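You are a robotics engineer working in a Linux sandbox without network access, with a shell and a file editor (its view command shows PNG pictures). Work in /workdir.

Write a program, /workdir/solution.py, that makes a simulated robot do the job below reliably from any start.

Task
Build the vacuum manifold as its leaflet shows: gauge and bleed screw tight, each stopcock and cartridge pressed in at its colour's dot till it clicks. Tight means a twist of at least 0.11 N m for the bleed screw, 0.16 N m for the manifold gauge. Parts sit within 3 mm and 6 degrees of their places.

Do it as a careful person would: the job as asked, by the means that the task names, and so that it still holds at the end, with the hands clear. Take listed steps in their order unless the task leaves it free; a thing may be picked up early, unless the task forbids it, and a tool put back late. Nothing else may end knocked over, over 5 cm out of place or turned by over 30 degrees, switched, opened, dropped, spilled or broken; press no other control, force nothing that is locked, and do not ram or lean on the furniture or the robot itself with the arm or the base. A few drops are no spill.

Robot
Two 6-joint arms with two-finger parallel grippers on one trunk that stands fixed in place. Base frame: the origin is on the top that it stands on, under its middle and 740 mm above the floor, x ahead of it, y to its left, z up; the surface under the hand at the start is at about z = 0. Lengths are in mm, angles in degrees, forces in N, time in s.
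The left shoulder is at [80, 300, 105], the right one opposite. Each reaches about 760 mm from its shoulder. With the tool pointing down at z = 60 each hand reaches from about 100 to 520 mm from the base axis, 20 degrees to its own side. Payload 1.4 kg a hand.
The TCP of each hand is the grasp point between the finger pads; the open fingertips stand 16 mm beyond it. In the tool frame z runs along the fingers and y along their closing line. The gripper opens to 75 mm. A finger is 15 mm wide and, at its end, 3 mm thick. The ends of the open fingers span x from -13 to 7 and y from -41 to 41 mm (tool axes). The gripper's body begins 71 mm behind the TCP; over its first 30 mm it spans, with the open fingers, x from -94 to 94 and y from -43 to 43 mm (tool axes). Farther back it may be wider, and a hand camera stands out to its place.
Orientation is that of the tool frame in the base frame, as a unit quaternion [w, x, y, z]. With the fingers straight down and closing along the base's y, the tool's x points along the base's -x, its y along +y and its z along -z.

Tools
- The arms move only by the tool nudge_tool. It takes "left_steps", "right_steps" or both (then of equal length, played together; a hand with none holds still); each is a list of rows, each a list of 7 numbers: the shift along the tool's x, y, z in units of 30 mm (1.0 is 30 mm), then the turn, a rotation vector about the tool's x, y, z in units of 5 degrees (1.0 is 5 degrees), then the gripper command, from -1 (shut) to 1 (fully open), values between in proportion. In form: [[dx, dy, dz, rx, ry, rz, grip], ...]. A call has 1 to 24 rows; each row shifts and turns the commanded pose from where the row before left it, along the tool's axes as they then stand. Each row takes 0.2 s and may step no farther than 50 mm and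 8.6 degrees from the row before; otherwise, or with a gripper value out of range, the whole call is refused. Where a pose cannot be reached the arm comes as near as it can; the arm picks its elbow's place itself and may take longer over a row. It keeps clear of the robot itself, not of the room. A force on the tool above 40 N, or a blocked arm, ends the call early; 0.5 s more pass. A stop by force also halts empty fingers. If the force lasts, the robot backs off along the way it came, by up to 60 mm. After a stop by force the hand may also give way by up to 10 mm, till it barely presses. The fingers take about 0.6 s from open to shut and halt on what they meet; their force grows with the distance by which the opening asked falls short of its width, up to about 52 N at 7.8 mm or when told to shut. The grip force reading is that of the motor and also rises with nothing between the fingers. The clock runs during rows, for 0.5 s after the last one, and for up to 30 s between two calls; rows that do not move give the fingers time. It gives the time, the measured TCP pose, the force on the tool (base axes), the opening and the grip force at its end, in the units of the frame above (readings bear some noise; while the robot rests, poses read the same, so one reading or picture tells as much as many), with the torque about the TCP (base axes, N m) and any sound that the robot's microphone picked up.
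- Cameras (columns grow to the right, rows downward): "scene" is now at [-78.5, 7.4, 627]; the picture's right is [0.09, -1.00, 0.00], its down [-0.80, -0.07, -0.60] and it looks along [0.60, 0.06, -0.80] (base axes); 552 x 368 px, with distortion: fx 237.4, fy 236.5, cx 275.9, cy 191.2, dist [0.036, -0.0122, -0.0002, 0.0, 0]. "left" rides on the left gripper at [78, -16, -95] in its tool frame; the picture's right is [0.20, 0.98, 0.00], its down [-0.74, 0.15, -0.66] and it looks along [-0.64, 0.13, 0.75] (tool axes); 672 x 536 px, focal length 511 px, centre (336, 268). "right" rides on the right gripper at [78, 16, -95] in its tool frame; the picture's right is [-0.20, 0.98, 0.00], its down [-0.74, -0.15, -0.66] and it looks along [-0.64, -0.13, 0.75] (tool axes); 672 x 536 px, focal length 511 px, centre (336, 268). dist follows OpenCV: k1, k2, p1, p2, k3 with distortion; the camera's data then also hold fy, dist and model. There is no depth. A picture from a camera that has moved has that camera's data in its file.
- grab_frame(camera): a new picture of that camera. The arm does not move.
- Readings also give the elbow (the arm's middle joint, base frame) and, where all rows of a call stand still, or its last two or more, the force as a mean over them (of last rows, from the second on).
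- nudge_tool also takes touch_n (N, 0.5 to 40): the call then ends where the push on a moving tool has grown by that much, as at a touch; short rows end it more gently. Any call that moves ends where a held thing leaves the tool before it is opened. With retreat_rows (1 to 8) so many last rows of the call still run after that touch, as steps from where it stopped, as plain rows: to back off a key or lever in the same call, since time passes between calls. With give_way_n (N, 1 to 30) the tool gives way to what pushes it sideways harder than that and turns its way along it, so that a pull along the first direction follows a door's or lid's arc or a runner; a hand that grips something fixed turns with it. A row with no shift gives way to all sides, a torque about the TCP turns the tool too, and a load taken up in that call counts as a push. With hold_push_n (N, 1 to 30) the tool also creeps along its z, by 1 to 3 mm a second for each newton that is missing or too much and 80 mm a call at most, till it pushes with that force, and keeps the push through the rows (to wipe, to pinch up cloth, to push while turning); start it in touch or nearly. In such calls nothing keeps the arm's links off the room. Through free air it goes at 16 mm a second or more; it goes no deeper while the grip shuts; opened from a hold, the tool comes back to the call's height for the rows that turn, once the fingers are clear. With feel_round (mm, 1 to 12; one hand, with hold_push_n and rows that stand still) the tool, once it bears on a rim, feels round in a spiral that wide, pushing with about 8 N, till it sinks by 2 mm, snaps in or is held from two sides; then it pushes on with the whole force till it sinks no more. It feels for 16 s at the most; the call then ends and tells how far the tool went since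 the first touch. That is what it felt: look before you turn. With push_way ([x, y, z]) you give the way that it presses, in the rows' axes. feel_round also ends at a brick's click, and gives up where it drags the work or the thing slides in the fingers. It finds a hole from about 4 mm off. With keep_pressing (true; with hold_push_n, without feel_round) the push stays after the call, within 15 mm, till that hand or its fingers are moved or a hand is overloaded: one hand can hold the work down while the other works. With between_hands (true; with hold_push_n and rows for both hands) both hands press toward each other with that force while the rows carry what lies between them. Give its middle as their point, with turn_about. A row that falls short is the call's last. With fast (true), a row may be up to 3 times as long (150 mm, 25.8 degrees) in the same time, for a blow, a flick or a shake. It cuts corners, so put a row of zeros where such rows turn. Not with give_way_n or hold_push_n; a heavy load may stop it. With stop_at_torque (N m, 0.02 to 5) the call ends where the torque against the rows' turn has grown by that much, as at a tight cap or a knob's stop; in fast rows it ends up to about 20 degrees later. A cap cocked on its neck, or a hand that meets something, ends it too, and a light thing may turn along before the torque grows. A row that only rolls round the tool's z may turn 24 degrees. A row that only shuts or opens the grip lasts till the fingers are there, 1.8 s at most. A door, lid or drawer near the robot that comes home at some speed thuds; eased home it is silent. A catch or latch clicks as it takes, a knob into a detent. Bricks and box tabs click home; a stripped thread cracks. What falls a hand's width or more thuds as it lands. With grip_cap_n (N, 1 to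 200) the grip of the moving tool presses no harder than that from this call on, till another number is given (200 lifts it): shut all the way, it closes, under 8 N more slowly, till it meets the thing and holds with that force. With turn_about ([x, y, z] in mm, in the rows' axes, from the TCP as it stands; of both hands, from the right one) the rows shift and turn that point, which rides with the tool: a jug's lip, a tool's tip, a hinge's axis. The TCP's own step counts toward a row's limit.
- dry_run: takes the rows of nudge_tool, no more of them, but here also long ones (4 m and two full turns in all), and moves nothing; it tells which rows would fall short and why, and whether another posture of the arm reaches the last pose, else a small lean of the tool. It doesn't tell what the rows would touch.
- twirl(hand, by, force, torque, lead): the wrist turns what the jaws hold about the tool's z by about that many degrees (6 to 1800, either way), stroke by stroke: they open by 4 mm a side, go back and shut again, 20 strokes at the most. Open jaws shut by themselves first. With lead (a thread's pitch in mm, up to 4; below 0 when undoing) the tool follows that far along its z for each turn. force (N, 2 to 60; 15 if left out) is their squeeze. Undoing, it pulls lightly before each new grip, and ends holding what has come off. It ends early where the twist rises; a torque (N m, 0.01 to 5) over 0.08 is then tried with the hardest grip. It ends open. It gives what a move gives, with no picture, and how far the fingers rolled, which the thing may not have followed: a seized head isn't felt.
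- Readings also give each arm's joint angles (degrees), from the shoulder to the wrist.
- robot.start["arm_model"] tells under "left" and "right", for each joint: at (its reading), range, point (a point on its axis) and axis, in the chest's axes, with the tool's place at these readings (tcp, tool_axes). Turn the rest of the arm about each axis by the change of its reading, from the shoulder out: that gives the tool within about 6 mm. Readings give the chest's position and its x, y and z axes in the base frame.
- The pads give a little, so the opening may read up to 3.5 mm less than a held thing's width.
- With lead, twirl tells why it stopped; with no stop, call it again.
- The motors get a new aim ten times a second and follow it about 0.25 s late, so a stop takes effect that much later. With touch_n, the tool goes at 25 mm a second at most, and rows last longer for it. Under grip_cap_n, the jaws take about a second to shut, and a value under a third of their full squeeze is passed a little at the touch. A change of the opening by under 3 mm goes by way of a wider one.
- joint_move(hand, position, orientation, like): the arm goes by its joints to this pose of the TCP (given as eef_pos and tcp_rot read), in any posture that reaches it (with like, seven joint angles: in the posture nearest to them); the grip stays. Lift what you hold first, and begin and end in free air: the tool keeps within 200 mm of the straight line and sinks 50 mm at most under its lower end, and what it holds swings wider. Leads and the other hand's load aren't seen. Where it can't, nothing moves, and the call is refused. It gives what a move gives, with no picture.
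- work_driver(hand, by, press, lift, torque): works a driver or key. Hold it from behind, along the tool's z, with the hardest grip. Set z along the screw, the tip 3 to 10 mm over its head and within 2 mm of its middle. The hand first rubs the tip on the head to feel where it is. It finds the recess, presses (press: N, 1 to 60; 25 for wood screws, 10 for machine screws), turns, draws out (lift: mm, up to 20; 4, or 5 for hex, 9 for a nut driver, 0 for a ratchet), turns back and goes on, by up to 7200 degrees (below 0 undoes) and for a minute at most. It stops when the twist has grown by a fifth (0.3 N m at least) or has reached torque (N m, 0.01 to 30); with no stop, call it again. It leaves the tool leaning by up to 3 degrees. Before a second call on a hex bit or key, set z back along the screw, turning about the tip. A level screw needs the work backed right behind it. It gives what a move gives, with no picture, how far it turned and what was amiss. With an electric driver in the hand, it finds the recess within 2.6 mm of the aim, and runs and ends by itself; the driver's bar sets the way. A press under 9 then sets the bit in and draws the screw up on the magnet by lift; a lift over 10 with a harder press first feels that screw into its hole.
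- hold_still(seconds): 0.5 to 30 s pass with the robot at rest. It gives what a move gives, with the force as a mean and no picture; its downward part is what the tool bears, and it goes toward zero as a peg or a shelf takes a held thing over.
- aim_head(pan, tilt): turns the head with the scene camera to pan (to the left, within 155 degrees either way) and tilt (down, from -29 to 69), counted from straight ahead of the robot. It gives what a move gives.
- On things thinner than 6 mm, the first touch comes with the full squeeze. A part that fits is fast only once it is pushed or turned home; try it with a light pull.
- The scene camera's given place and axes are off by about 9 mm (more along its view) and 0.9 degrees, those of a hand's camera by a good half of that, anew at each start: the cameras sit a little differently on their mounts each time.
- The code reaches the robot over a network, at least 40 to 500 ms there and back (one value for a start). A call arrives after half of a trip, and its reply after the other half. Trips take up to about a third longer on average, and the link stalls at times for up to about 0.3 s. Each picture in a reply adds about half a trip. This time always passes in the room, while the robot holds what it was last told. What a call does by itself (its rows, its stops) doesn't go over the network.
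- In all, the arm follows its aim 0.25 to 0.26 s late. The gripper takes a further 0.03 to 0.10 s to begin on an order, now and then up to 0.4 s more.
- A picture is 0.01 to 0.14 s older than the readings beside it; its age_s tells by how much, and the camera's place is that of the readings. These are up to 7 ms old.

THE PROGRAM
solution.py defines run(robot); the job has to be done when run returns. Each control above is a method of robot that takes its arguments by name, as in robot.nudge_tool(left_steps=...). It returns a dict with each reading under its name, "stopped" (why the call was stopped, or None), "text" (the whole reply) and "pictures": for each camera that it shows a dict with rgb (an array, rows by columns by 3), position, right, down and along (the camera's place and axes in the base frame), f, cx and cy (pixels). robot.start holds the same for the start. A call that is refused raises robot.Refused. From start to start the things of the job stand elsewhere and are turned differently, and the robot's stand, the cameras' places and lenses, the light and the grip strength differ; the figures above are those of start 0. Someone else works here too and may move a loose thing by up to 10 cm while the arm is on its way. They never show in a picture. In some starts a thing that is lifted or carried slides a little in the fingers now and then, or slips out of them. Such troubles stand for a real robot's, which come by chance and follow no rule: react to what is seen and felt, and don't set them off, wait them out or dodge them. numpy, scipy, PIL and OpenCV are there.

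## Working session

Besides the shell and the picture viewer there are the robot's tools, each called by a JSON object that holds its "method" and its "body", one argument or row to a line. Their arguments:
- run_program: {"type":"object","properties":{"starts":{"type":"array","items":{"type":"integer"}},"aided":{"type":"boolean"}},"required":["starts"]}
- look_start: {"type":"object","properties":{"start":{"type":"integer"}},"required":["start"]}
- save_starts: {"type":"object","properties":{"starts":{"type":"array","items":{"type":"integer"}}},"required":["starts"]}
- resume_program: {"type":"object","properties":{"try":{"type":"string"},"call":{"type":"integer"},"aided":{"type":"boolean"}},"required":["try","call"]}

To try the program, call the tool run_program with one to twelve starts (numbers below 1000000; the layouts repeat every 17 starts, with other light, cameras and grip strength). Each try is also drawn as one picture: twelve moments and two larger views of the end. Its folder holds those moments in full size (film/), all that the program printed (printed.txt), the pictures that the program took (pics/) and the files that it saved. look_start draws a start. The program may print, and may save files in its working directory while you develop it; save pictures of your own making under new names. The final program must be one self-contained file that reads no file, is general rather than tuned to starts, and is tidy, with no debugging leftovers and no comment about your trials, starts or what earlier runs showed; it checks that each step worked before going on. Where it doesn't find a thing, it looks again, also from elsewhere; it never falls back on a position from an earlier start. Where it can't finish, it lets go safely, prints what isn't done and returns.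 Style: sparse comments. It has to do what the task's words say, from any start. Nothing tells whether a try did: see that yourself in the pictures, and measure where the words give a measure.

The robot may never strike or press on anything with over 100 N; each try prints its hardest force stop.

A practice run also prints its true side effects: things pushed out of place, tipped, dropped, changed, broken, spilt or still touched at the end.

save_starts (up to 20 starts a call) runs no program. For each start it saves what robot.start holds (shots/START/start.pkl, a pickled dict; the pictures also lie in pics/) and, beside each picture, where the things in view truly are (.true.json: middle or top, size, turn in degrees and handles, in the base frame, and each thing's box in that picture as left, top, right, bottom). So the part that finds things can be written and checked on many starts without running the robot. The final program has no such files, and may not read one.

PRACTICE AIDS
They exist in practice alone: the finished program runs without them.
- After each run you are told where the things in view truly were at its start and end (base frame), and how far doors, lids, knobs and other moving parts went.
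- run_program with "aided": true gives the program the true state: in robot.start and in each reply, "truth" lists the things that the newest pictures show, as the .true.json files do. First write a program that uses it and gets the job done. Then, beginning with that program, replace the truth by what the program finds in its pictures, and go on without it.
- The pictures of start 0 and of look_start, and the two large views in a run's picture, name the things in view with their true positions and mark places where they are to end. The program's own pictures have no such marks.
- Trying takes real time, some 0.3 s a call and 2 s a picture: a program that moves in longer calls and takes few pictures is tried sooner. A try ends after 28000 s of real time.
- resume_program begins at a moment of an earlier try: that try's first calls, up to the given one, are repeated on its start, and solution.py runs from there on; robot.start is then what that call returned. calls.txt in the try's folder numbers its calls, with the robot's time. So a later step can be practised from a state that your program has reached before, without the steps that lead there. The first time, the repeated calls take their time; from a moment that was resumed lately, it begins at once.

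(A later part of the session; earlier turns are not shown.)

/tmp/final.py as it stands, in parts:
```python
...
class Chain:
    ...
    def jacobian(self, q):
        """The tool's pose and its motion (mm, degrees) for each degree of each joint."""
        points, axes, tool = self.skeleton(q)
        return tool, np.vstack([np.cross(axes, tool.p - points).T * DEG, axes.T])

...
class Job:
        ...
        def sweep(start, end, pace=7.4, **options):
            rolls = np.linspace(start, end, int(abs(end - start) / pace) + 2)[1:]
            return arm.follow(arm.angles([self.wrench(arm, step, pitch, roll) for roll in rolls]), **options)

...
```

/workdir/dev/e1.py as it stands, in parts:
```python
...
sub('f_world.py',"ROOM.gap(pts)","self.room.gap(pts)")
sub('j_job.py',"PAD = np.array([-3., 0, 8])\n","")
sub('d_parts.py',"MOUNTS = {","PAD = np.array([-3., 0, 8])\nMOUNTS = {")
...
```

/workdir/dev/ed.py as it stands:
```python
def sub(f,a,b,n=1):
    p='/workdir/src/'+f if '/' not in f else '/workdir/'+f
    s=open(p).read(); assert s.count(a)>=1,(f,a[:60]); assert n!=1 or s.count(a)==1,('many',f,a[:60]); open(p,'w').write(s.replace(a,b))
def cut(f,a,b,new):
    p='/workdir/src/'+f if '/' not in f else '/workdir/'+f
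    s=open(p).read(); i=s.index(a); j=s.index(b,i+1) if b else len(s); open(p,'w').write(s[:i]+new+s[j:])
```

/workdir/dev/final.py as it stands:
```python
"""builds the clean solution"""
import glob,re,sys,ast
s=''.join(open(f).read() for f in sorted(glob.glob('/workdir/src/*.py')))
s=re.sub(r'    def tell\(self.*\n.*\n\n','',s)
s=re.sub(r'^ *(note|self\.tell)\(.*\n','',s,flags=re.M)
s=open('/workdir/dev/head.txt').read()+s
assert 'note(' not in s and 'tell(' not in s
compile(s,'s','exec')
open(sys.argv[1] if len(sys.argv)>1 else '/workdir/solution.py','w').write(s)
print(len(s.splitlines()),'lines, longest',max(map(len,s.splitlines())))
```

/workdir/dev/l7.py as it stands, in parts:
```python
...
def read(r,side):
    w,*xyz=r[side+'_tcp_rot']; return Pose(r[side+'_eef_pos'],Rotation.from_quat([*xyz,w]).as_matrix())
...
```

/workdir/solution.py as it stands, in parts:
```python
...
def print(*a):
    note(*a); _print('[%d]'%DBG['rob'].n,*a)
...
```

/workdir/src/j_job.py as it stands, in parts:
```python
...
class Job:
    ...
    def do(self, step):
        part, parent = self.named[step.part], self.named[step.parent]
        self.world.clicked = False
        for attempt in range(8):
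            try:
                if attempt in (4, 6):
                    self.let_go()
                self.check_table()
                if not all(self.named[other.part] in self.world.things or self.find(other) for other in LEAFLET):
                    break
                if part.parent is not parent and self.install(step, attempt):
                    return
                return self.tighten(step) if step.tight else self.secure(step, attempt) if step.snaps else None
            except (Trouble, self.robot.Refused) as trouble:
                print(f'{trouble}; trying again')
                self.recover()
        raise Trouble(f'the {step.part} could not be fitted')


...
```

```bash
cd /workdir && cp -r src old/src_12 && awk '/\[1[0-9][0-9]\]|\[2[0-3][0-9]\]/' runs/027_start18/notes.txt | cut -c1-150 | head -70; sed -n 1,14p runs/027_start20/notes.txt | cut -c1-150; grep -n "" runs/027_start20/notes.txt | sed -n 15,22p | cut -c1-150
```

```text
  [102] examined 0.96 0.83 [405.5 -73.3   5.9] 179.3 False
  [102] FOUND lid [ 23. 111.   8.] 179
  [102] plan right cost 14 [ 3. -0. -2.] [0. 0. 1.] False
  [112] before grip [-0.2 -2.3  0.3  0.2 -0.1  0. ]
  [115] in hand [ 0.5 -0.1  0.4  0.   0.   0.1] 57.9
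  [115] meeting -31.4 [330.   0. 280.] [-90.   0.   0.] [39.9  0.  23.9] [  0. 164.   0.]
  [132] before grip [-1.3 -0.8  0.4  0.1  0.   0.1]
  [143] pic 143 lid 0.54 n44 s180 BAD; chamber 0.00 n0 s0 BAD; chamber 0.00 n0 s0 BAD; chamber 0.00 n0 s0 BAD
  [148] pic 148 chamber 0.00 n0 s0 BAD; chamber 0.00 n0 s0 BAD; chamber 0.00 n0 s0 BAD
  [150] hover [-1.1 -0.4 -1.2  0.1  0.4  0.3] [0.0, 1.4, 0.6] False
  [152] down [ 2.3 -0.1  4.4  0.2 -1.2  0. ] [-1.1, 1.1, 0.3] False
  [153] pressed 3.5 [ 1.8 -1.   5.2 -0.1 -0.6  0.1] [-1.1, 1.7, 0.1] False
  [156] pic 156 chamber 0.00 n0 s0 BAD; chamber 0.00 n0 s0 BAD; chamber 0.00 n0 s0 BAD
  [159] hover [-2.4 -2.3 -1.  -0.1  0.5 -0.1] [0.3, -0.4, 0.5] False
  [161] down [ 1.3 -1.1  4.4  0.2 -0.7 -0.2] [-1.6, 2.4, 0.6] False
  [162] pressed 3.5 [ 1.2 -1.4  4.6 -0.  -0.3 -0.1] [-0.7, 1.8, 0.7] False
  [165] pic 165 chamber 0.00 n0 s0 BAD; chamber 0.00 n0 s0 BAD; chamber 0.00 n0 s0 BAD
  [168] hover [ 2.1  0.8  1.9  0.2 -0.7 -0. ] [0.3, 0.8, -0.2] False
  [170] down [ 1.4 -1.6  5.5  0.3 -0.4 -0.2] [-1.2, 1.7, -0.2] False
  [171] pressed 3.5 [ 1.2 -2.2  5.4 -0.1 -0.  -0.2] [-1.4, 3.0, 0.2] False
  [174] pic 174 chamber 0.00 n0 s0 BAD; chamber 0.00 n0 s0 BAD; chamber 0.00 n0 s0 BAD
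  [177] hover [-2.1 -1.7  2.3  0.1  0.1  0.1] [1.6, -0.9, 0.4] False
  [179] down [ 3.4 -1.2  4.2  0.1 -1.2 -0. ] [-1.5, 1.0, 0.9] False
  [180] pressed 3.5 [ 4.1 -1.3  5.  -0.2 -0.8 -0. ] [-1.5, 0.8, 1.0] False
  [183] pic 183 chamber 0.00 n0 s0 BAD; chamber 0.00 n0 s0 BAD; chamber 0.00 n0 s0 BAD
  [186] hover [-1.6  0.2 -1.5  0.   0.4  0.1] [-0.5, -0.2, -0.2] False
  [188] down [ 3.3 -1.3  5.3  0.5 -0.9 -0. ] [-1.5, 2.6, 0.5] False
  [189] pressed 3.5 [ 3.7 -1.6  5.9  0.1 -0.5 -0. ] [-1.4, 2.3, 0.4] False
  [192] pic 192 chamber 0.00 n0 s0 BAD; chamber 0.00 n0 s0 BAD; chamber 0.00 n0 s0 BAD
  [195] hover [ 0.3  1.4  0.7  0.4 -0.3  0.1] [0.7, -2.5, 0.0] False
  [197] down [ 1.  -1.3  4.3  0.2 -0.6 -0.2] [-1.4, 0.9, 0.1] False
  [198] pressed 3.5 [ 1.1 -1.8  4.5 -0.1 -0.2 -0.1] [-1.7, 2.5, -0.1] False
  [201] pic 201 chamber 0.00 n0 s0 BAD; chamber 0.00 n0 s0 BAD; chamber 0.00 n0 s0 BAD
  [203] hover [ 1.3  0.5  0.8  0.3 -0.4  0.1] [-1.1, -0.8, 0.8] False
  [205] down [ 3.3 -1.4  4.4  0.3 -1.1  0.1] [-1.6, 2.0, -1.3] False
  [206] pressed 3.5 [ 3.8 -1.4  5.  -0.  -0.7  0. ] [0.6, 0.4, 0.3] False
  [207] the lid does not go in; trying again
  [213] the left arm cannot reach [295. -89. 130.]; trying again
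  [218] the left arm cannot reach [295. -89. 130.]; trying again
  [223] the left arm cannot reach [295. -89. 130.]; trying again
  [225] route 49 3.3
  [234] TRUE [-48. 125.   9.] tilt 0 yaw -98.0
  [8] pic 8 base 0.36 n51 s5 BAD
== chamber call 42 246s cpu 49
  [43] plan left cost 28 [-6.6  0.  70.4] [ 0.5  0.  -0.9] False
  [50] before grip [-0.6 -0.2 -0.7  0.  -0.1  0.2]
  [53] in hand [-1.7  0.1 -0.5 -0.  -0.1  0.3] 58.0
  [56] pic 56 lid 0.58 n57 s1 BAD
  [59] pic 59 base 0.80 n231 s78 BAD; base 0.88 n246 s46 BAD
  [62] pic 62 base 0.70 n219 s69 BAD; lid 0.14 n65 s103 BAD; insert 0.10 n16 s3 BAD; chamber 0.19 n67 s51 BAD; base 0.81 n243 s39 BAD
  [63] hover [ 0.2  0.5  0.8  0.1 -0.3  0.1] [-1.2, 1.2, -3.2] False
  [65] down [-0.4  2.7  1.6  0.  -0.1  0.2] [-1.0, 0.4, -1.9] False
  [66] pressed 4 [-0.7  0.1 -0.2 -0.2  0.3  0.1] [-0.2, 1.1, 1.0] False
  [70] left at [ 0.2 -0.1  0.3 -0.1 -0.2  0. ] True
== lid0 call 70 317s cpu 57
  [71] plan right cost 17 [ 4.1 -0.  25.5] [-0.1  0.  -1. ] False
15:  [73] route 32 -0.1
16:  [83] before grip [-0.1  1.3 -0.8  0.2  0.2  0.1]
17:  [86] in hand [ 0.1  0.1 -1.3  0.3  0.1  0.1] 57.8
18:  [86] route 56 -0.8
19:  [87] <nudge_tool> stopped in row 9 (right hand): the held thing left the tool; the commanded pose is now the measured one
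20:  [87] the lid slipped out of the right hand
21:  [91] TRUE [ 26. 102.   9.] tilt 0 yaw -102.0
22:  [97] pic 97 base 0.23 n29 s11 BAD
```

```bash
cd /workdir && cat src/g_hand.py
```

```text
# ---------------------------------------------------------------- an arm

LAG = np.array([.25, .65, .52, .42, .38, .32])
STIFFNESS = np.array([80., 80, 80, 10, 10, 10]) * DEG
OPEN = 75.


class Arm:
    """Moves one arm and tells where its tool truly is.

    The errors are, six each: joint offsets, backlash, sag under weight, the stand, the tool, and a
    rest that fades as the arm moves.
    """
    REST = np.array([.45, .45, .45, .1, .1, .1])
    parent = None

    def __init__(self, robot, world, side):
        self.robot, self.world, self.side = robot, world, side
        self.sign = s = 1 if side == 'left' else -1
        self.chain = Chain(robot.start, side)
        self.errors = np.array([[0, .35, .1, 0, 0, 0], [-.165, -.05, -.01, -.04, -.08, -.05], [0, .04, .03, .45, .55, 0],
                                [2, 0, -3, -.1, -1.05, 0], [.7, .43 * s - .12, -.9, -.16 * s, 0, 0], [0] * 6])
        root = np.diag(np.r_[.5, .5, .5, 2.8, 1.6, 2, [.05] * 6, .01, .02, .02, .15, .15, .05,
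                             2, 2, 2, .2, .35, .01, .6, .6, .6, .3, .3, .3, self.REST])
        root[18, 3] = 4.1 * root[3, 3]
        world.join(self, root @ root.T)
        world.arms.append(self)
        self.camera = Body(world, 'camera', self, MOUNTS[side], [4.5, 4, 5, .5, .5, .5])
        self.q = np.array(robot.start[side + '_joint angles'])[JOINTS]
        self.sense = np.zeros(6)
        self.take_in(robot.start)
        self.aim, self.way = self.q.copy(), np.zeros(6)
        self.opening, self.held, self.weight, self.latest = OPEN, None, 0., None
        self.steep = False

    @property
    def shape(self):
        return gripper_shape(self.side, round(self.width))

    @property
    def pose(self):
        return self.model(self.q)

    def limbs(self):
        joints, _, tool = self.chain.skeleton(self.q + self.errors[0])
        for a, b in ((joints[1], joints[2]), (joints[2], joints[3]), (joints[3], tool @ (-170 * Z))):
            across = unit(np.cross(b - a, [.01, 1, .01]))
            yield limb_shape(round(norm(b - a), -1)), Pose(a, np.array([across, np.cross(unit(b - a), across), unit(b - a)]).T)

    def stand(self):
        hub = Pose(self.chain.points[0])
        return hub.moved(self.errors[3]) @ hub.inv()

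    def offset(self, q):
        return self.errors[0] + self.errors[1] * self.sense + self.errors[2] * self.chain.weight_torques(q)

    def model(self, q):
        return (self.stand() @ self.chain.forward(q + self.offset(q)) @ Pose().moved(self.errors[4])).moved(self.errors[5])

    def sensitivity(self):
        pose, J = self.chain.jacobian(self.q + self.errors[0])
        H = np.zeros((6, len(self.world.cov)))
        H[:, self.slot] = np.hstack([J, J * self.sense, J * self.chain.weight_torques(self.q),
                                     shift_twist(pose.p - self.chain.points[0]), turn_twist(pose.R), np.eye(6)])
        return H

    def correct(self, d):
        self.errors = self.errors + d.reshape(6, 6)

    def loosen(self, size):
        rest = slice(self.slot.stop - 6, self.slot.stop)
        self.world.cov[rest, rest] += np.diag((.8 * size * self.REST) ** 2)

    def take_in(self, reply):
        w, *xyz = reply[self.side + '_tcp_rot']
        read = Pose(reply[self.side + '_eef_pos'], Rotation.from_quat([*xyz, w]).as_matrix())
        q = np.array(reply[self.side + '_joint angles'])[JOINTS]
        pose, J = self.chain.jacobian(q)
        trust = np.array([.2, .2, .2, .1, .1, .1])
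        self.moved_to(q + np.linalg.solve(np.eye(6) + J.T @ (trust[:, None] * J), J.T @ (trust * read.minus(pose))))
        self.width = reply[self.side + '_gripper_width']
        self.reply = reply

    def moved_to(self, q):
        step = q - self.q
        self.sense = np.clip(self.sense + step / .3, -1, 1)
        self.q = q
        keep = np.exp(-norm(step) / 12)
        rest, cov = slice(self.slot.stop - 6, self.slot.stop), self.world.cov
        self.errors[5] *= keep
        cov[rest] *= keep
        cov[:, rest] *= keep
        cov[rest, rest] += np.diag((1 - keep * keep) * self.REST ** 2)

    def picture(self):
        data = self.robot.grab_frame(camera=self.side)['pictures'][self.side]
        return Picture(data, self.camera)

    def bearing(self, point):
        way = point - self.chain.points[0]
        return np.arctan2(way[1], way[0]) / DEG

    def solve(self, goal, seed=None, margin=1.5):
        """Joint angles that bring the true tool to the goal, or None."""
        if seed is None:
            heading = self.bearing(goal @ (-200 * Z))
            wrist = Rotation.from_matrix(rot(-Z * heading) @ goal.R @ hand_axes(0)).as_euler('YXZ', degrees=True)
            seed = np.r_[heading, 0, 0, wrist] * self.chain.axes[range(6), [2, 1, 1, 1, 0, 2]].round() + [0, 25, 75, 80, 90, 0]
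        q, left = self.chain.inverse(self.stand().inv() @ goal, seed, margin - 2, self.offset(seed))
        if left < 15:
            q, left = self.chain.inverse(goal, np.clip(q, *self.chain.range.T), margin, self.offset(q), self.model)
        return q if left < .3 else None

    def slack(self, q):
        return np.abs(self.chain.range - q[:, None]).min()

    def reach(self, goal, seed):
        q = self.solve(goal, seed, 1.)
        if q is None:
            raise Trouble(f'the {self.side} arm cannot reach {goal.p.round()}')
        return q

    def strain(self, q, force, point=None):
        """How far the joints must be aimed beyond q to press with a force (N) at a point."""
        pose, J = self.chain.jacobian(q + self.errors[0])
        lever = np.zeros(3) if point is None else point - self.model(q).p
        return (J[:3].T @ force / DEG + J[3:].T @ np.cross(lever, force)) / 1000 / STIFFNESS

    def carrying(self, q):
        return self.strain(q, Z * self.weight) if self.weight else np.zeros(6)

    def send(self, rows, pressing=False, **options):
        """Plays rows of shift (mm), turn (degrees) and opening; false if a stop that was to be expected ended them."""
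        rows = [[float(v) for v in (*shift / 30, *turn / 5, 2 * opening / OPEN - 1)] for shift, turn, opening in rows]
        for i in range(0, len(rows), 24):
            self.take_in(self.robot.nudge_tool(**{self.side + '_steps': rows[i:i + 24]}, **options))
            for sound in re.findall('snap|pop', ' '.join(re.findall('^heard.*', self.reply['text'], re.M))):
                self.world.clicked = sound == 'snap'
            stopped, short = self.reply['stopped'], 'out of reach' in self.reply['text']
            if stopped or short:
                self.aim, self.way = self.q.copy(), np.zeros(6)
            if self.held and (self.width < self.opening + 1 or 'left the tool' in str(stopped)):
                part, self.held, self.weight = self.held, None, 0.
                part.lose()
                raise Trouble(f'the {part.name} slipped out of the {self.side} hand')
            if short:
                raise Blocked(f'the {self.side} arm fell short')
            if stopped and (options or pressing):
                return False
            if stopped:
                raise Trouble(f'the {self.side} arm was stopped: {stopped}')
        return True

    def command(self, aims, **options):
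        """Sends the motors through these joint aims."""
        rows, pose = [], self.chain.forward(self.aim)
        for q in np.clip(aims, *(self.chain.range + [.2, -.2]).T):
            step = pose.inv() @ self.chain.forward(q)
            count = int(max(norm(step.p) / 45, norm(rotvec(step.R)) / 8.4)) + 1
            for part in [self.chain.forward(self.aim + (q - self.aim) * (i + 1) / count) for i in range(count)]:
                step, pose = pose.inv() @ part, part
                rows.append((step.p, rotvec(step.R), self.opening))
            self.aim = q
        return self.send(rows, **options)

    def follow(self, path, **options):
        """Goes through the joint angles of the path, aiming ahead by what friction and backlash hold back."""
        lag = self.way * np.clip(self.way * (self.aim - self.q - self.carrying(self.q)), .3 * LAG, 2.2 * LAG)
        aims, last = [], self.q
        for q in path:
            turned = (q - last) * self.way < -.08 + 9 * (self.way == 0)
            self.way = np.where(turned, np.sign(q - last), self.way)
            lag = np.where(turned, self.way * LAG, lag)
            last = np.where((q - last) * self.way > 0, q, last)
            aims.append(q + lag - self.errors[1] * (self.way - self.sense) + self.carrying(q))
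        return self.command(aims + aims[-1:], **options)

    def press(self, goal, forces, point):
        """Presses with these forces, one after the other, while the tool stays at about the goal."""
        q = self.reach(goal, self.q)
        self.command([q + self.carrying(q) + self.strain(q, np.array(force), point) for force in forces], pressing=True)
        self.way = np.zeros(6)

    def twist(self, torque):
        """Bears on what the fingers hold with this torque (N m) for a moment; gives the angle that it yielded."""
        was, strain = self.pose, self.chain.jacobian(self.q)[1][3:].T @ torque / STIFFNESS
        self.command([self.q + strain * share for share in (.4, .7, 1, 1)])
        self.way = np.zeros(6)
        return self.pose.minus(was)[3:] @ unit(torque)

    def paced(self, corners, speed):
        """Joint angles for each row along the corners, eased at both ends; speed is in mm a row."""
        corners = np.array(corners)
        poses = [self.chain.forward(q) for q in corners]
        legs = [max(norm(a.minus(b) * [1, 1, 1, 0, 0, 0]), 4.5 * norm(a.minus(b)[3:]), 5 * np.abs(qa - qb).max(), 1e-6)
                for a, b, qa, qb in zip(poses, poses[1:], corners, corners[1:])]
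        count = int(sum(legs) / speed) + (3 if sum(legs) > speed else 1)
        weights = np.minimum(np.minimum(np.arange(count) + 1, count - np.arange(count)), 3)
        along = np.cumsum(weights) / weights.sum() * sum(legs)
        return list(np.array([np.interp(along, np.r_[0, np.cumsum(legs)], column) for column in corners.T]).T)

    def angles(self, poses):
        return list(itertools.accumulate(poses, lambda q, pose: self.reach(pose, q), initial=self.q))[1:]

    def trace(self, poses, speed):
        self.follow(self.paced([self.q] + self.angles(poses), speed))

    def line(self, goal, speed=12.):
        start = self.pose
        way = goal.minus(start)
        count = int(max(norm(way[:3]) / 15, norm(way[3:]) / 5)) + 1
        self.trace([start.moved(way * (i + 1) / count) for i in range(count)], speed)

    def settle(self, goal, within, tries=3):
        """Works the pads to their place against the friction."""
        for _ in range(tries):
            if norm((goal @ PAD - self.pose @ PAD) * [1, 1, .7]) > within:
                self.trace([goal], 2)

    def grip(self, opening):
        self.opening = float(np.clip(opening, 0, OPEN))
        self.command([self.aim] * 3)

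    def rise(self, height, up=Z):
        """Goes straight up by this much, or as far as it can."""
        for goal in (self.pose.moved(up * height * share) for share in (1, .7, .4)):
            if self.solve(goal, self.q, 1.) is not None:
                return self.line(goal, 10)

    def gaps(self, path, without=(), width=None):
        """Clearance of the hand and its load at each of these joint angles."""
        skin = gripper_shape(self.side, round(width or self.width)).skin
        load = self.held.family() if self.held else []
        if load:
            skin = np.vstack([skin, self.held.local @ self.held.shape.skin])
        path = np.array(path)
        gaps = self.world.clearance((self.model(path) @ skin).reshape(-1, 3), [self, *load, *without])
        return np.min([gaps.reshape(len(path), -1).min(1), self.own_gaps(path, skin), self.arm_gaps(path)], axis=0)

    def bulk(self, path):
        """Points along the arm and on the hand at each of these joint angles, and their radii."""
        joints, _, tool = self.chain.skeleton(path)
        ends = [joints[0] * [1, 1, 0], *joints[1:], tool @ (-120 * Z[None])]
        spine = np.stack([a + (b.reshape(-1, 3) - a) * share for a, b, count in zip(ends, ends[1:], (3, 6, 8, 3, 2, 2))
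                          for share in (np.arange(count) + 1) / count], 1)
        hand = tool @ self.shape.skin[self.shape.skin[:, 2] < -60][::2]
        return np.concatenate([spine, hand], 1), np.repeat([35., 0], [spine.shape[1], hand.shape[1]])

    def arm_gaps(self, path, q=None):
        """Clearance from the other arm as it stands or at the angles q, beyond what the robot keeps by itself."""
        other, = set(self.world.arms) - {self}
        (mine, a), (theirs, b) = self.bulk(path), other.bulk((other.q if q is None else q)[None])
        room = a[:, None] + b + 30 * (a[:, None] + b > 0)
        return (cdist(mine.reshape(-1, 3), theirs[0]).reshape(len(path), *room.shape) - room).min((1, 2))

    def own_gaps(self, path, skin):
        """Clearance of points of the tool from the arm's own foot and upper arm, and of the arm from the wall."""
        (foot, shoulder, elbow, *wrist), _, tool = self.chain.skeleton(np.array(path))
        gaps = [joint[:, 1] - 48 - self.world.wall for joint in (elbow, *wrist[:2])]
        for a, b in ((foot * [1, 1, 0], shoulder), (shoulder, elbow)):
            pts, way = tool @ skin[::2] - a[:, None], (b - a)[:, None]
            pts -= np.clip((pts * way).sum(2) / (way * way).sum(2), 0, 1)[..., None] * way
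            gaps.append(np.sqrt((pts * pts).sum(2).min(1)) - 58)
        return np.min(gaps, axis=0)

    def route(self, goal, margin):
        """Corners of a clear way to the goal in joint space."""
        ends = np.array([self.q, goal])
        end_gaps = np.minimum(self.gaps(ends), margin) - 2.5
        end_points = self.model(ends).p
        rng, limits = self.world.rng, (self.chain.range + [2, -2]).T
        lift = np.array([0, -.6, .5, .1, 0, 0])
        ways = [[]] + [[q + lift * a for q, a in zip(ends, pair)] for pair in itertools.product((0, 5, 10, 16, 24), repeat=2)]
        ways.sort(key=lambda way: sum(norm(v - q) for v, q in zip(way, ends)))
        for size in np.linspace(4, 22, 120):
            ways.append([q + lift * size * rng.uniform(0, 1.5) + rng.normal(size=6) * size * .4 for q in ends])
        best = -np.inf, None
        for i, way in enumerate(ways):
            corners = [self.q, *(np.clip(q, *limits) for q in way), goal]
            path = np.array(self.paced(corners, 14))
            away = np.linalg.norm(self.model(path).p[:, None] - end_points, axis=2)
            need = np.minimum((end_gaps + .2 * np.maximum(away - 15, 0)).min(1), margin)
            if (self.gaps(path[2::5]) - need[2::5]).min() > best[0] if len(path) > 5 else True:
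                best = max(best, ((self.gaps(path) - need).min(), corners), key=lambda pair: pair[0])
            if best[0] >= -.03 * i:
                break
        note('route', i, best[0]) if i > 26 else 0
        if best[0] < -.6 * margin:
            raise Blocked(f'no clear way for the {self.side} arm')
        return best[1]

    def travel(self, goal, margin=22., speed=30.):
        """Goes round everything to a pose or to joint angles."""
        q = self.reach(goal, None) if isinstance(goal, Pose) else goal
        self.follow(self.paced(self.route(q, margin), speed))
        self.restate()

    def restate(self):
        """Gives the motors their aim outright, so that the errors of relative rows do not add up."""
        pose = self.chain.forward(self.aim)
        x, y, z, w = Rotation.from_matrix(pose.R).as_quat().tolist()
        try:
            self.take_in(self.robot.joint_move(hand=self.side, position=pose.p.tolist(), orientation=[w, x, y, z],
                                            like=np.insert(self.aim, 2, 0).tolist()))
        except self.robot.Refused:
            pass


class Head:
    """The scene camera."""

    def __init__(self, robot, world):
        self.robot, self.mount = robot, Body(world, 'head')
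        self.camera = Body(world, 'camera', self.mount, Pose(), [5, 5, 8, .6, .6, .6])

    def picture(self):
        data = self.robot.grab_frame(camera='scene')['pictures']['scene']
        self.mount.local = stated_pose(data)
        return Picture(data, self.camera, 9.)
```

```bash
cd /workdir && python - <<'E'
import sys; sys.path.insert(0,'dev')
from ed import *
sub('j_job.py',"for attempt in range(8):","for attempt in range(10):")
sub('j_job.py',"if attempt in (4, 6):","if attempt in (4, 6, 8):")
E
diff <(sed -n '/def release/,/def sits/p' old/src_10/j_job.py) <(sed -n '/def release/,/def sits/p' src/j_job.py); python dev/final.py && python -m pyflakes solution.py 2>&1 | head; grep -n "#" solution.py | grep -v "# -----" | cut -c1-170; grep -n "print(" solution.py | cut -c1-150; head -24 solution.py; grep -n "fit.good\|self.good" solution.py
```

```text
4c4
<         arm.command([(arm.aim + arm.q) / 2, arm.q])
---
>         arm.command([arm.q + (arm.aim - arm.q) * share for share in (.75, .5, .35, .25)])  # a tug would undo a click
2279 lines, longest 129
python3.13: No module named pyflakes
110:BEYOND = np.triu(np.ones((6, 6))) * [0, 1.47, .98, .47, .4, .7]  # kg of the links that each joint bears
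612:    # Shiny things, and those held up against the room, may be lighter or darker than what is behind them.
1405:        return max(fits, key=lambda fit: fit[0] + .08 * (fit[1].tilt < 35))  # upright, it has to show its dots as well
1411:        if self.sort in FITS and abs(pose.tilt - 90) < 30:  # it stands on its edge only on something flat
1458:# Length and width of the long parts where they fit, and whether they go into (1) or over (-1) their seats.
1460:# The way of their leading corner (x, y, z from the rim's corner) and how much they pitch and roll meanwhile.
1464:ON_BACK = Pose(Z * 24, rot(X * 180))  # turns the lid over so that its plate stays in place
1470:# A part goes depth mm into its parent; a threaded one then ends at the height tight.
1573:        # The clear chamber shows poorly from afar.
1946:        # A thread that has caught must not be lifted for another run-up: it would take the lid along.
1989:        arm.command([arm.q + (arm.aim - arm.q) * share for share in (.75, .5, .35, .25)])  # a tug would undo a click
2013:        # Stood loosely in its port, a stopcock that had fallen over can be taken anew with its handle the right way.
2028:            if not (arm.held and self.world.clicked):  # what has clicked in must not be lifted again
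1597:                print(f'the {body.name} has been moved by {norm(body.pose.p - was.p):.0f} mm')
2211:            print(f'the {part.name} is nowhere to be seen')
2261:                print(f'{trouble}; trying again')
2274:        print(f'{trouble}. Not done: ' + ', '.join(step.part for step in left))
2278:        print('The manifold is built.')
"""Builds the vacuum manifold in the order of its leaflet.

Edge models of the parts are fitted to the pictures. One Kalman filter holds the poses of the parts
together with the errors of the cameras and the arms, so that every picture corrects them all.
"""
import contextlib
import copy
import itertools
import re
from collections import Counter, namedtuple
from functools import lru_cache

import cv2
import numpy as np
from scipy.linalg import block_diag
from scipy.spatial import ConvexHull
from scipy.spatial.distance import cdist
from scipy.spatial.transform import Rotation

X, Y, Z = np.eye(3)
DEG = np.pi / 180


# ---------------------------------------------------------------- geometry
957:            fit.good = fit.share > need and fit.count >= 14 + 2 * slide and fit.surprise < 32
958:            if fit.good:
```

```bash
cd /workdir && python - <<'E'
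import sys; sys.path.insert(0,'dev')
from ed import *
sub('dev/final.py',"s=open('/workdir/dev/head.txt')","s=re.sub(r'fit\\.good = (.*)\\n *if fit\\.good:',r'if \\1:',s)\ns=open('/workdir/dev/head.txt')")
sub('g_hand.py','''                                            like=np''','''                                               like=np''')
E
python dev/final.py && python - <<'E'
import ast,re,collections
s=open('solution.py').read(); t=ast.parse(s)
words=collections.Counter(re.findall(r'\w+',s))
for n in ast.walk(t):
    if isinstance(n,(ast.FunctionDef,ast.ClassDef)) and words[n.name]<2 and not n.name.startswith('__'): print('unused def',n.name)
    if isinstance(n,ast.FunctionDef):
        st={x.id for x in ast.walk(n) if isinstance(x,ast.Name) and isinstance(x.ctx,ast.Store)}|{a.arg for a in n.args.args}
        ld={x.id for x in ast.walk(n) if isinstance(x,ast.Name) and isinstance(x.ctx,ast.Load)}
        if st-ld-{'_','self'}: print(n.name,st-ld-{'_','self'})
for n in t.body:
    if isinstance(n,ast.Assign):
        for x in ast.walk(n.targets[0]):
            if isinstance(x,ast.Name) and words[x.id]<2: print('unused const',x.id)
at=collections.Counter(x.attr for x in ast.walk(t) if isinstance(x,ast.Attribute) and isinstance(x.ctx,ast.Load))
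print({x.attr for x in ast.walk(t) if isinstance(x,ast.Attribute) and isinstance(x.ctx,ast.Store) and not at[x.attr]})
E
sed -n 24,170p solution.py; grep -n "free = sweep" solution.py; cat dev/smoke.py | head -30
```

```text
2278 lines, longest 129
strain {'pose'}
{'weights'}
# ---------------------------------------------------------------- geometry

def unit(v):
    v = np.asarray(v, float)
    return v / np.maximum(np.linalg.norm(v, axis=-1, keepdims=True), 1e-12)


def norm(v):
    return float(np.linalg.norm(v))


def rot(v):
    """Rotation matrix of a rotation vector in degrees."""
    return cv2.Rodrigues(np.asarray(v, float) * DEG)[0]


def rotvec(R):
    return cv2.Rodrigues(R)[0][:, 0] / DEG


def skew(v):
    return np.array([[0, -v[2], v[1]], [v[2], 0, -v[0]], [-v[1], v[0], 0.]])


def wrap(angle, period=360.):
    return (angle + period / 2) % period - period / 2


class Pose:
    """A place and its axes, or a row of them."""

    def __init__(self, p=(0, 0, 0), R=None):
        self.p = np.asarray(p, float)
        self.R = np.eye(3) if R is None else R

    def __matmul__(self, other):
        if isinstance(other, Pose):
            return Pose((self.R @ other.p[..., None])[..., 0] + self.p, self.R @ other.R)
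        return other @ self.R.swapaxes(-1, -2) + (self.p if self.p.ndim == 1 else self.p[:, None])

    def inv(self):
        return Pose(-self.R.T @ self.p, self.R.T)

    def moved(self, d):
        """Shifted by d[:3] and turned by d[3:] about its own origin, in the outer axes."""
        return Pose(self.p + d[:3], rot(d[3:]) @ self.R if len(d) > 3 else self.R)

    def minus(self, other):
        return np.r_[self.p - other.p, rotvec(self.R @ other.R.T)]

    @property
    def yaw(self):
        return np.arctan2(self.R[1, 0], self.R[0, 0]) / DEG

    @property
    def tilt(self):
        return np.arccos(np.clip(self.R[2, 2], -1, 1)) / DEG


def flat(x, y, z=0., yaw=0.):
    return Pose([x, y, z], rot([0, 0, yaw]))


def raised(pose, height):
    return pose.moved(Z * height)


def shift_twist(r):
    """Maps a small motion about one point to the same motion about a point r from it."""
    A = np.eye(6)
    A[:3, 3:] = -skew(r) * DEG
    return A


def turn_twist(R):
    return np.kron(np.eye(2), R)


def hand_axes(yaw, pitch=0.):
    """Fingers down, leaning by pitch towards the heading yaw; the camera is behind."""
    return rot([0, 0, yaw]) @ rot([0, -pitch, 0]) @ np.diag([-1., 1, -1])


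# ---------------------------------------------------------------- kinematics

JOINTS = [0, 1, 3, 4, 5, 6]
BEYOND = np.triu(np.ones((6, 6))) * [0, 1.47, .98, .47, .4, .7]  # kg of the links that each joint bears


class Chain:
    """An arm's joints, from the model that the robot gives."""

    def __init__(self, start, side):
        model = start['arm_model'][side]
        chest = np.array(start['chest position'])
        self.at = np.array(model['at'])[JOINTS]
        self.range = np.array(model['range'])[JOINTS]
        self.points = np.array(model['point'])[JOINTS] + chest
        self.axes = unit(np.array(model['axis'])[JOINTS])
        self.tool = Pose(model['tcp'] + chest, Rotation.from_matrix(np.array(model['tool_axes']).T).as_matrix())
        self.twists = np.array([np.vstack([np.column_stack([skew(axis), np.cross(point, axis)]), np.zeros(4)])
                                for point, axis in zip(self.points, self.axes)])

    def skeleton(self, q):
        """The joints' points and axes and the tool's pose, for one set of angles or a row of them."""
        angle = np.moveaxis(q - self.at, -1, 0)[..., None, None] * DEG
        twists = self.twists if angle.ndim == 3 else self.twists[:, None]
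        links = np.eye(4) + np.sin(angle) * twists + (1 - np.cos(angle)) * (twists @ twists)
        for i in range(1, 6):
            links[i] = links[i - 1] @ links[i]
        R, p = links[..., :3, :3], links[..., :3, 3]
        points, axes = (np.einsum('j...ab,jb->j...a', R, v) for v in (self.points, self.axes))
        return points + p, axes, Pose(p[-1], R[-1]) @ self.tool

    def forward(self, q):
        return self.skeleton(q)[2]

    def jacobian(self, q):
        """The tool's pose and its motion (mm, degrees) for each degree of each joint."""
        points, axes, tool = self.skeleton(q)
        return tool, np.vstack([np.cross(axes, tool.p - points).T * DEG, axes.T])

    def weight_torques(self, q):
        """Rough torques (N m) that the arm's own weight puts on its joints."""
        p, axes, tool = self.skeleton(q)
        centres = np.array([p[0], *(p[1:4] + p[2:5]) / 2, p[5], tool.p + tool.R @ [-40, 0, -95]])
        lever = np.einsum('jk,k...->j...', BEYOND, centres) - np.einsum('jk,j...->j...', BEYOND, p)
        return .00981 * (lever[..., 0] * axes[..., 1] - lever[..., 1] * axes[..., 0]).T

    def inverse(self, goal, q, margin, offset, forward=None):
        """Joint readings for a pose if the joints lie offset from them, and what is left of the way (mm)."""
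        scale = np.array([1, 1, 1, 3.5, 3.5, 3.5])
        for _ in range(40):
            pose, J = self.jacobian(q + offset)
            miss = goal.minus(forward(q) if forward else pose) * scale
            if norm(miss) < .02:
                break
            J = J * scale[:, None]
            step = np.linalg.solve(J.T @ J + .003 * np.eye(6), J.T @ miss)
            step *= min(1, 25 / np.abs(step).max())
            new = np.clip(q + step, self.range[:, 0] + margin, self.range[:, 1] - margin)
            if np.abs(new - q).max() < max(1e-3, norm(miss) / 2000):
                break
            q = new
        return q, norm(miss)


2111:            free = sweep(-STROKE, STROKE, stop_at_torque=.12)
2115:                free = sweep(-45, -3, 2, stop_at_torque=.25)
"""runs the built solution.py against a stub that moves as told and shows stale pictures"""
import sys,os,pickle,runpy,numpy as np,shutil
os.makedirs('/tmp/smoke',exist_ok=True); os.chdir('/tmp/smoke')
G=runpy.run_path('/workdir/solution.py'); G=G['run'].__globals__
from scipy.spatial.transform import Rotation as Ro
st=pickle.load(open('/workdir/shots/3/start.pkl','rb'))
class Stub:
    class Refused(Exception): pass
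    def __init__(s):
        s.start=st; s.r={k:v for k,v in st.items() if k not in('arm_model',)}; s.r['text']=''; s.r['stopped']=None; s.n=0
        s.ch={a:G['Chain'](st,a) for a in('left','right')}; s.q={a:np.array(st[a+'_joint angles'])[G['JOINTS']] for a in s.ch}
    def grab_frame(s,camera): return s.r
    def aim_head(s,**k): return s.r
    def joint_move(s,**k): return s.r
    def nudge_tool(s,**k):
        s.n+=1
        if s.n>int(sys.argv[1]): raise SystemExit('smoke ok')
        a='left' if 'left_steps' in k else 'right'; c=s.ch[a]; p=c.forward(s.q[a])
        for r in k[a+'_steps']:
            p=p@G['Pose'](np.array(r[:3])*30,G['rot'](np.array(r[3:6])*5)); s.q[a]=c.inverse(p,s.q[a],0,0)[0]
        x,y,z,w=Ro.from_matrix(p.R).as_quat()
        s.r={**s.r,a+'_joint angles':list(np.insert(s.q[a],2,0)),a+'_eef_pos':list(p.p),a+'_tcp_rot':[w,x,y,z],a+'_gripper_width':(r[6]+1)*37.5}
        return s.r
G['run'](Stub())
```

```bash
cd /workdir && python - <<'E'
import sys; sys.path.insert(0,'dev')
from ed import *
sub('g_hand.py','''        pose, J = self.chain.jacobian(q + self.errors[0])
        lever''','''        J = self.chain.jacobian(q + self.errors[0])[1]
        lever''')
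sub('dev/final.py',"s=open('/workdir/dev/head.txt')","s=s.replace('self.weights = w = w /','w = w /').replace('free = sweep(-45','sweep(-45')\ns=re.sub(r'free = (sweep.*)\\n *if not free:',r'if not \\1:',s)\ns=open('/workdir/dev/head.txt')")
E
python dev/final.py && grep -n "sweep(" solution.py && OMP_NUM_THREADS=1 timeout 300 python dev/smoke.py 4; cp solution.py old/final_1.py
```

```text
2277 lines, longest 129
2073:        def sweep(start, end, pace=7.4, **options):
2109:            sweep(roll, -STROKE)
2111:            if not sweep(-STROKE, STROKE, stop_at_torque=.12):
2112:                sweep(let_go(), -45)
2114:                sweep(-45, -3, 2, stop_at_torque=.25)
smoke ok
```

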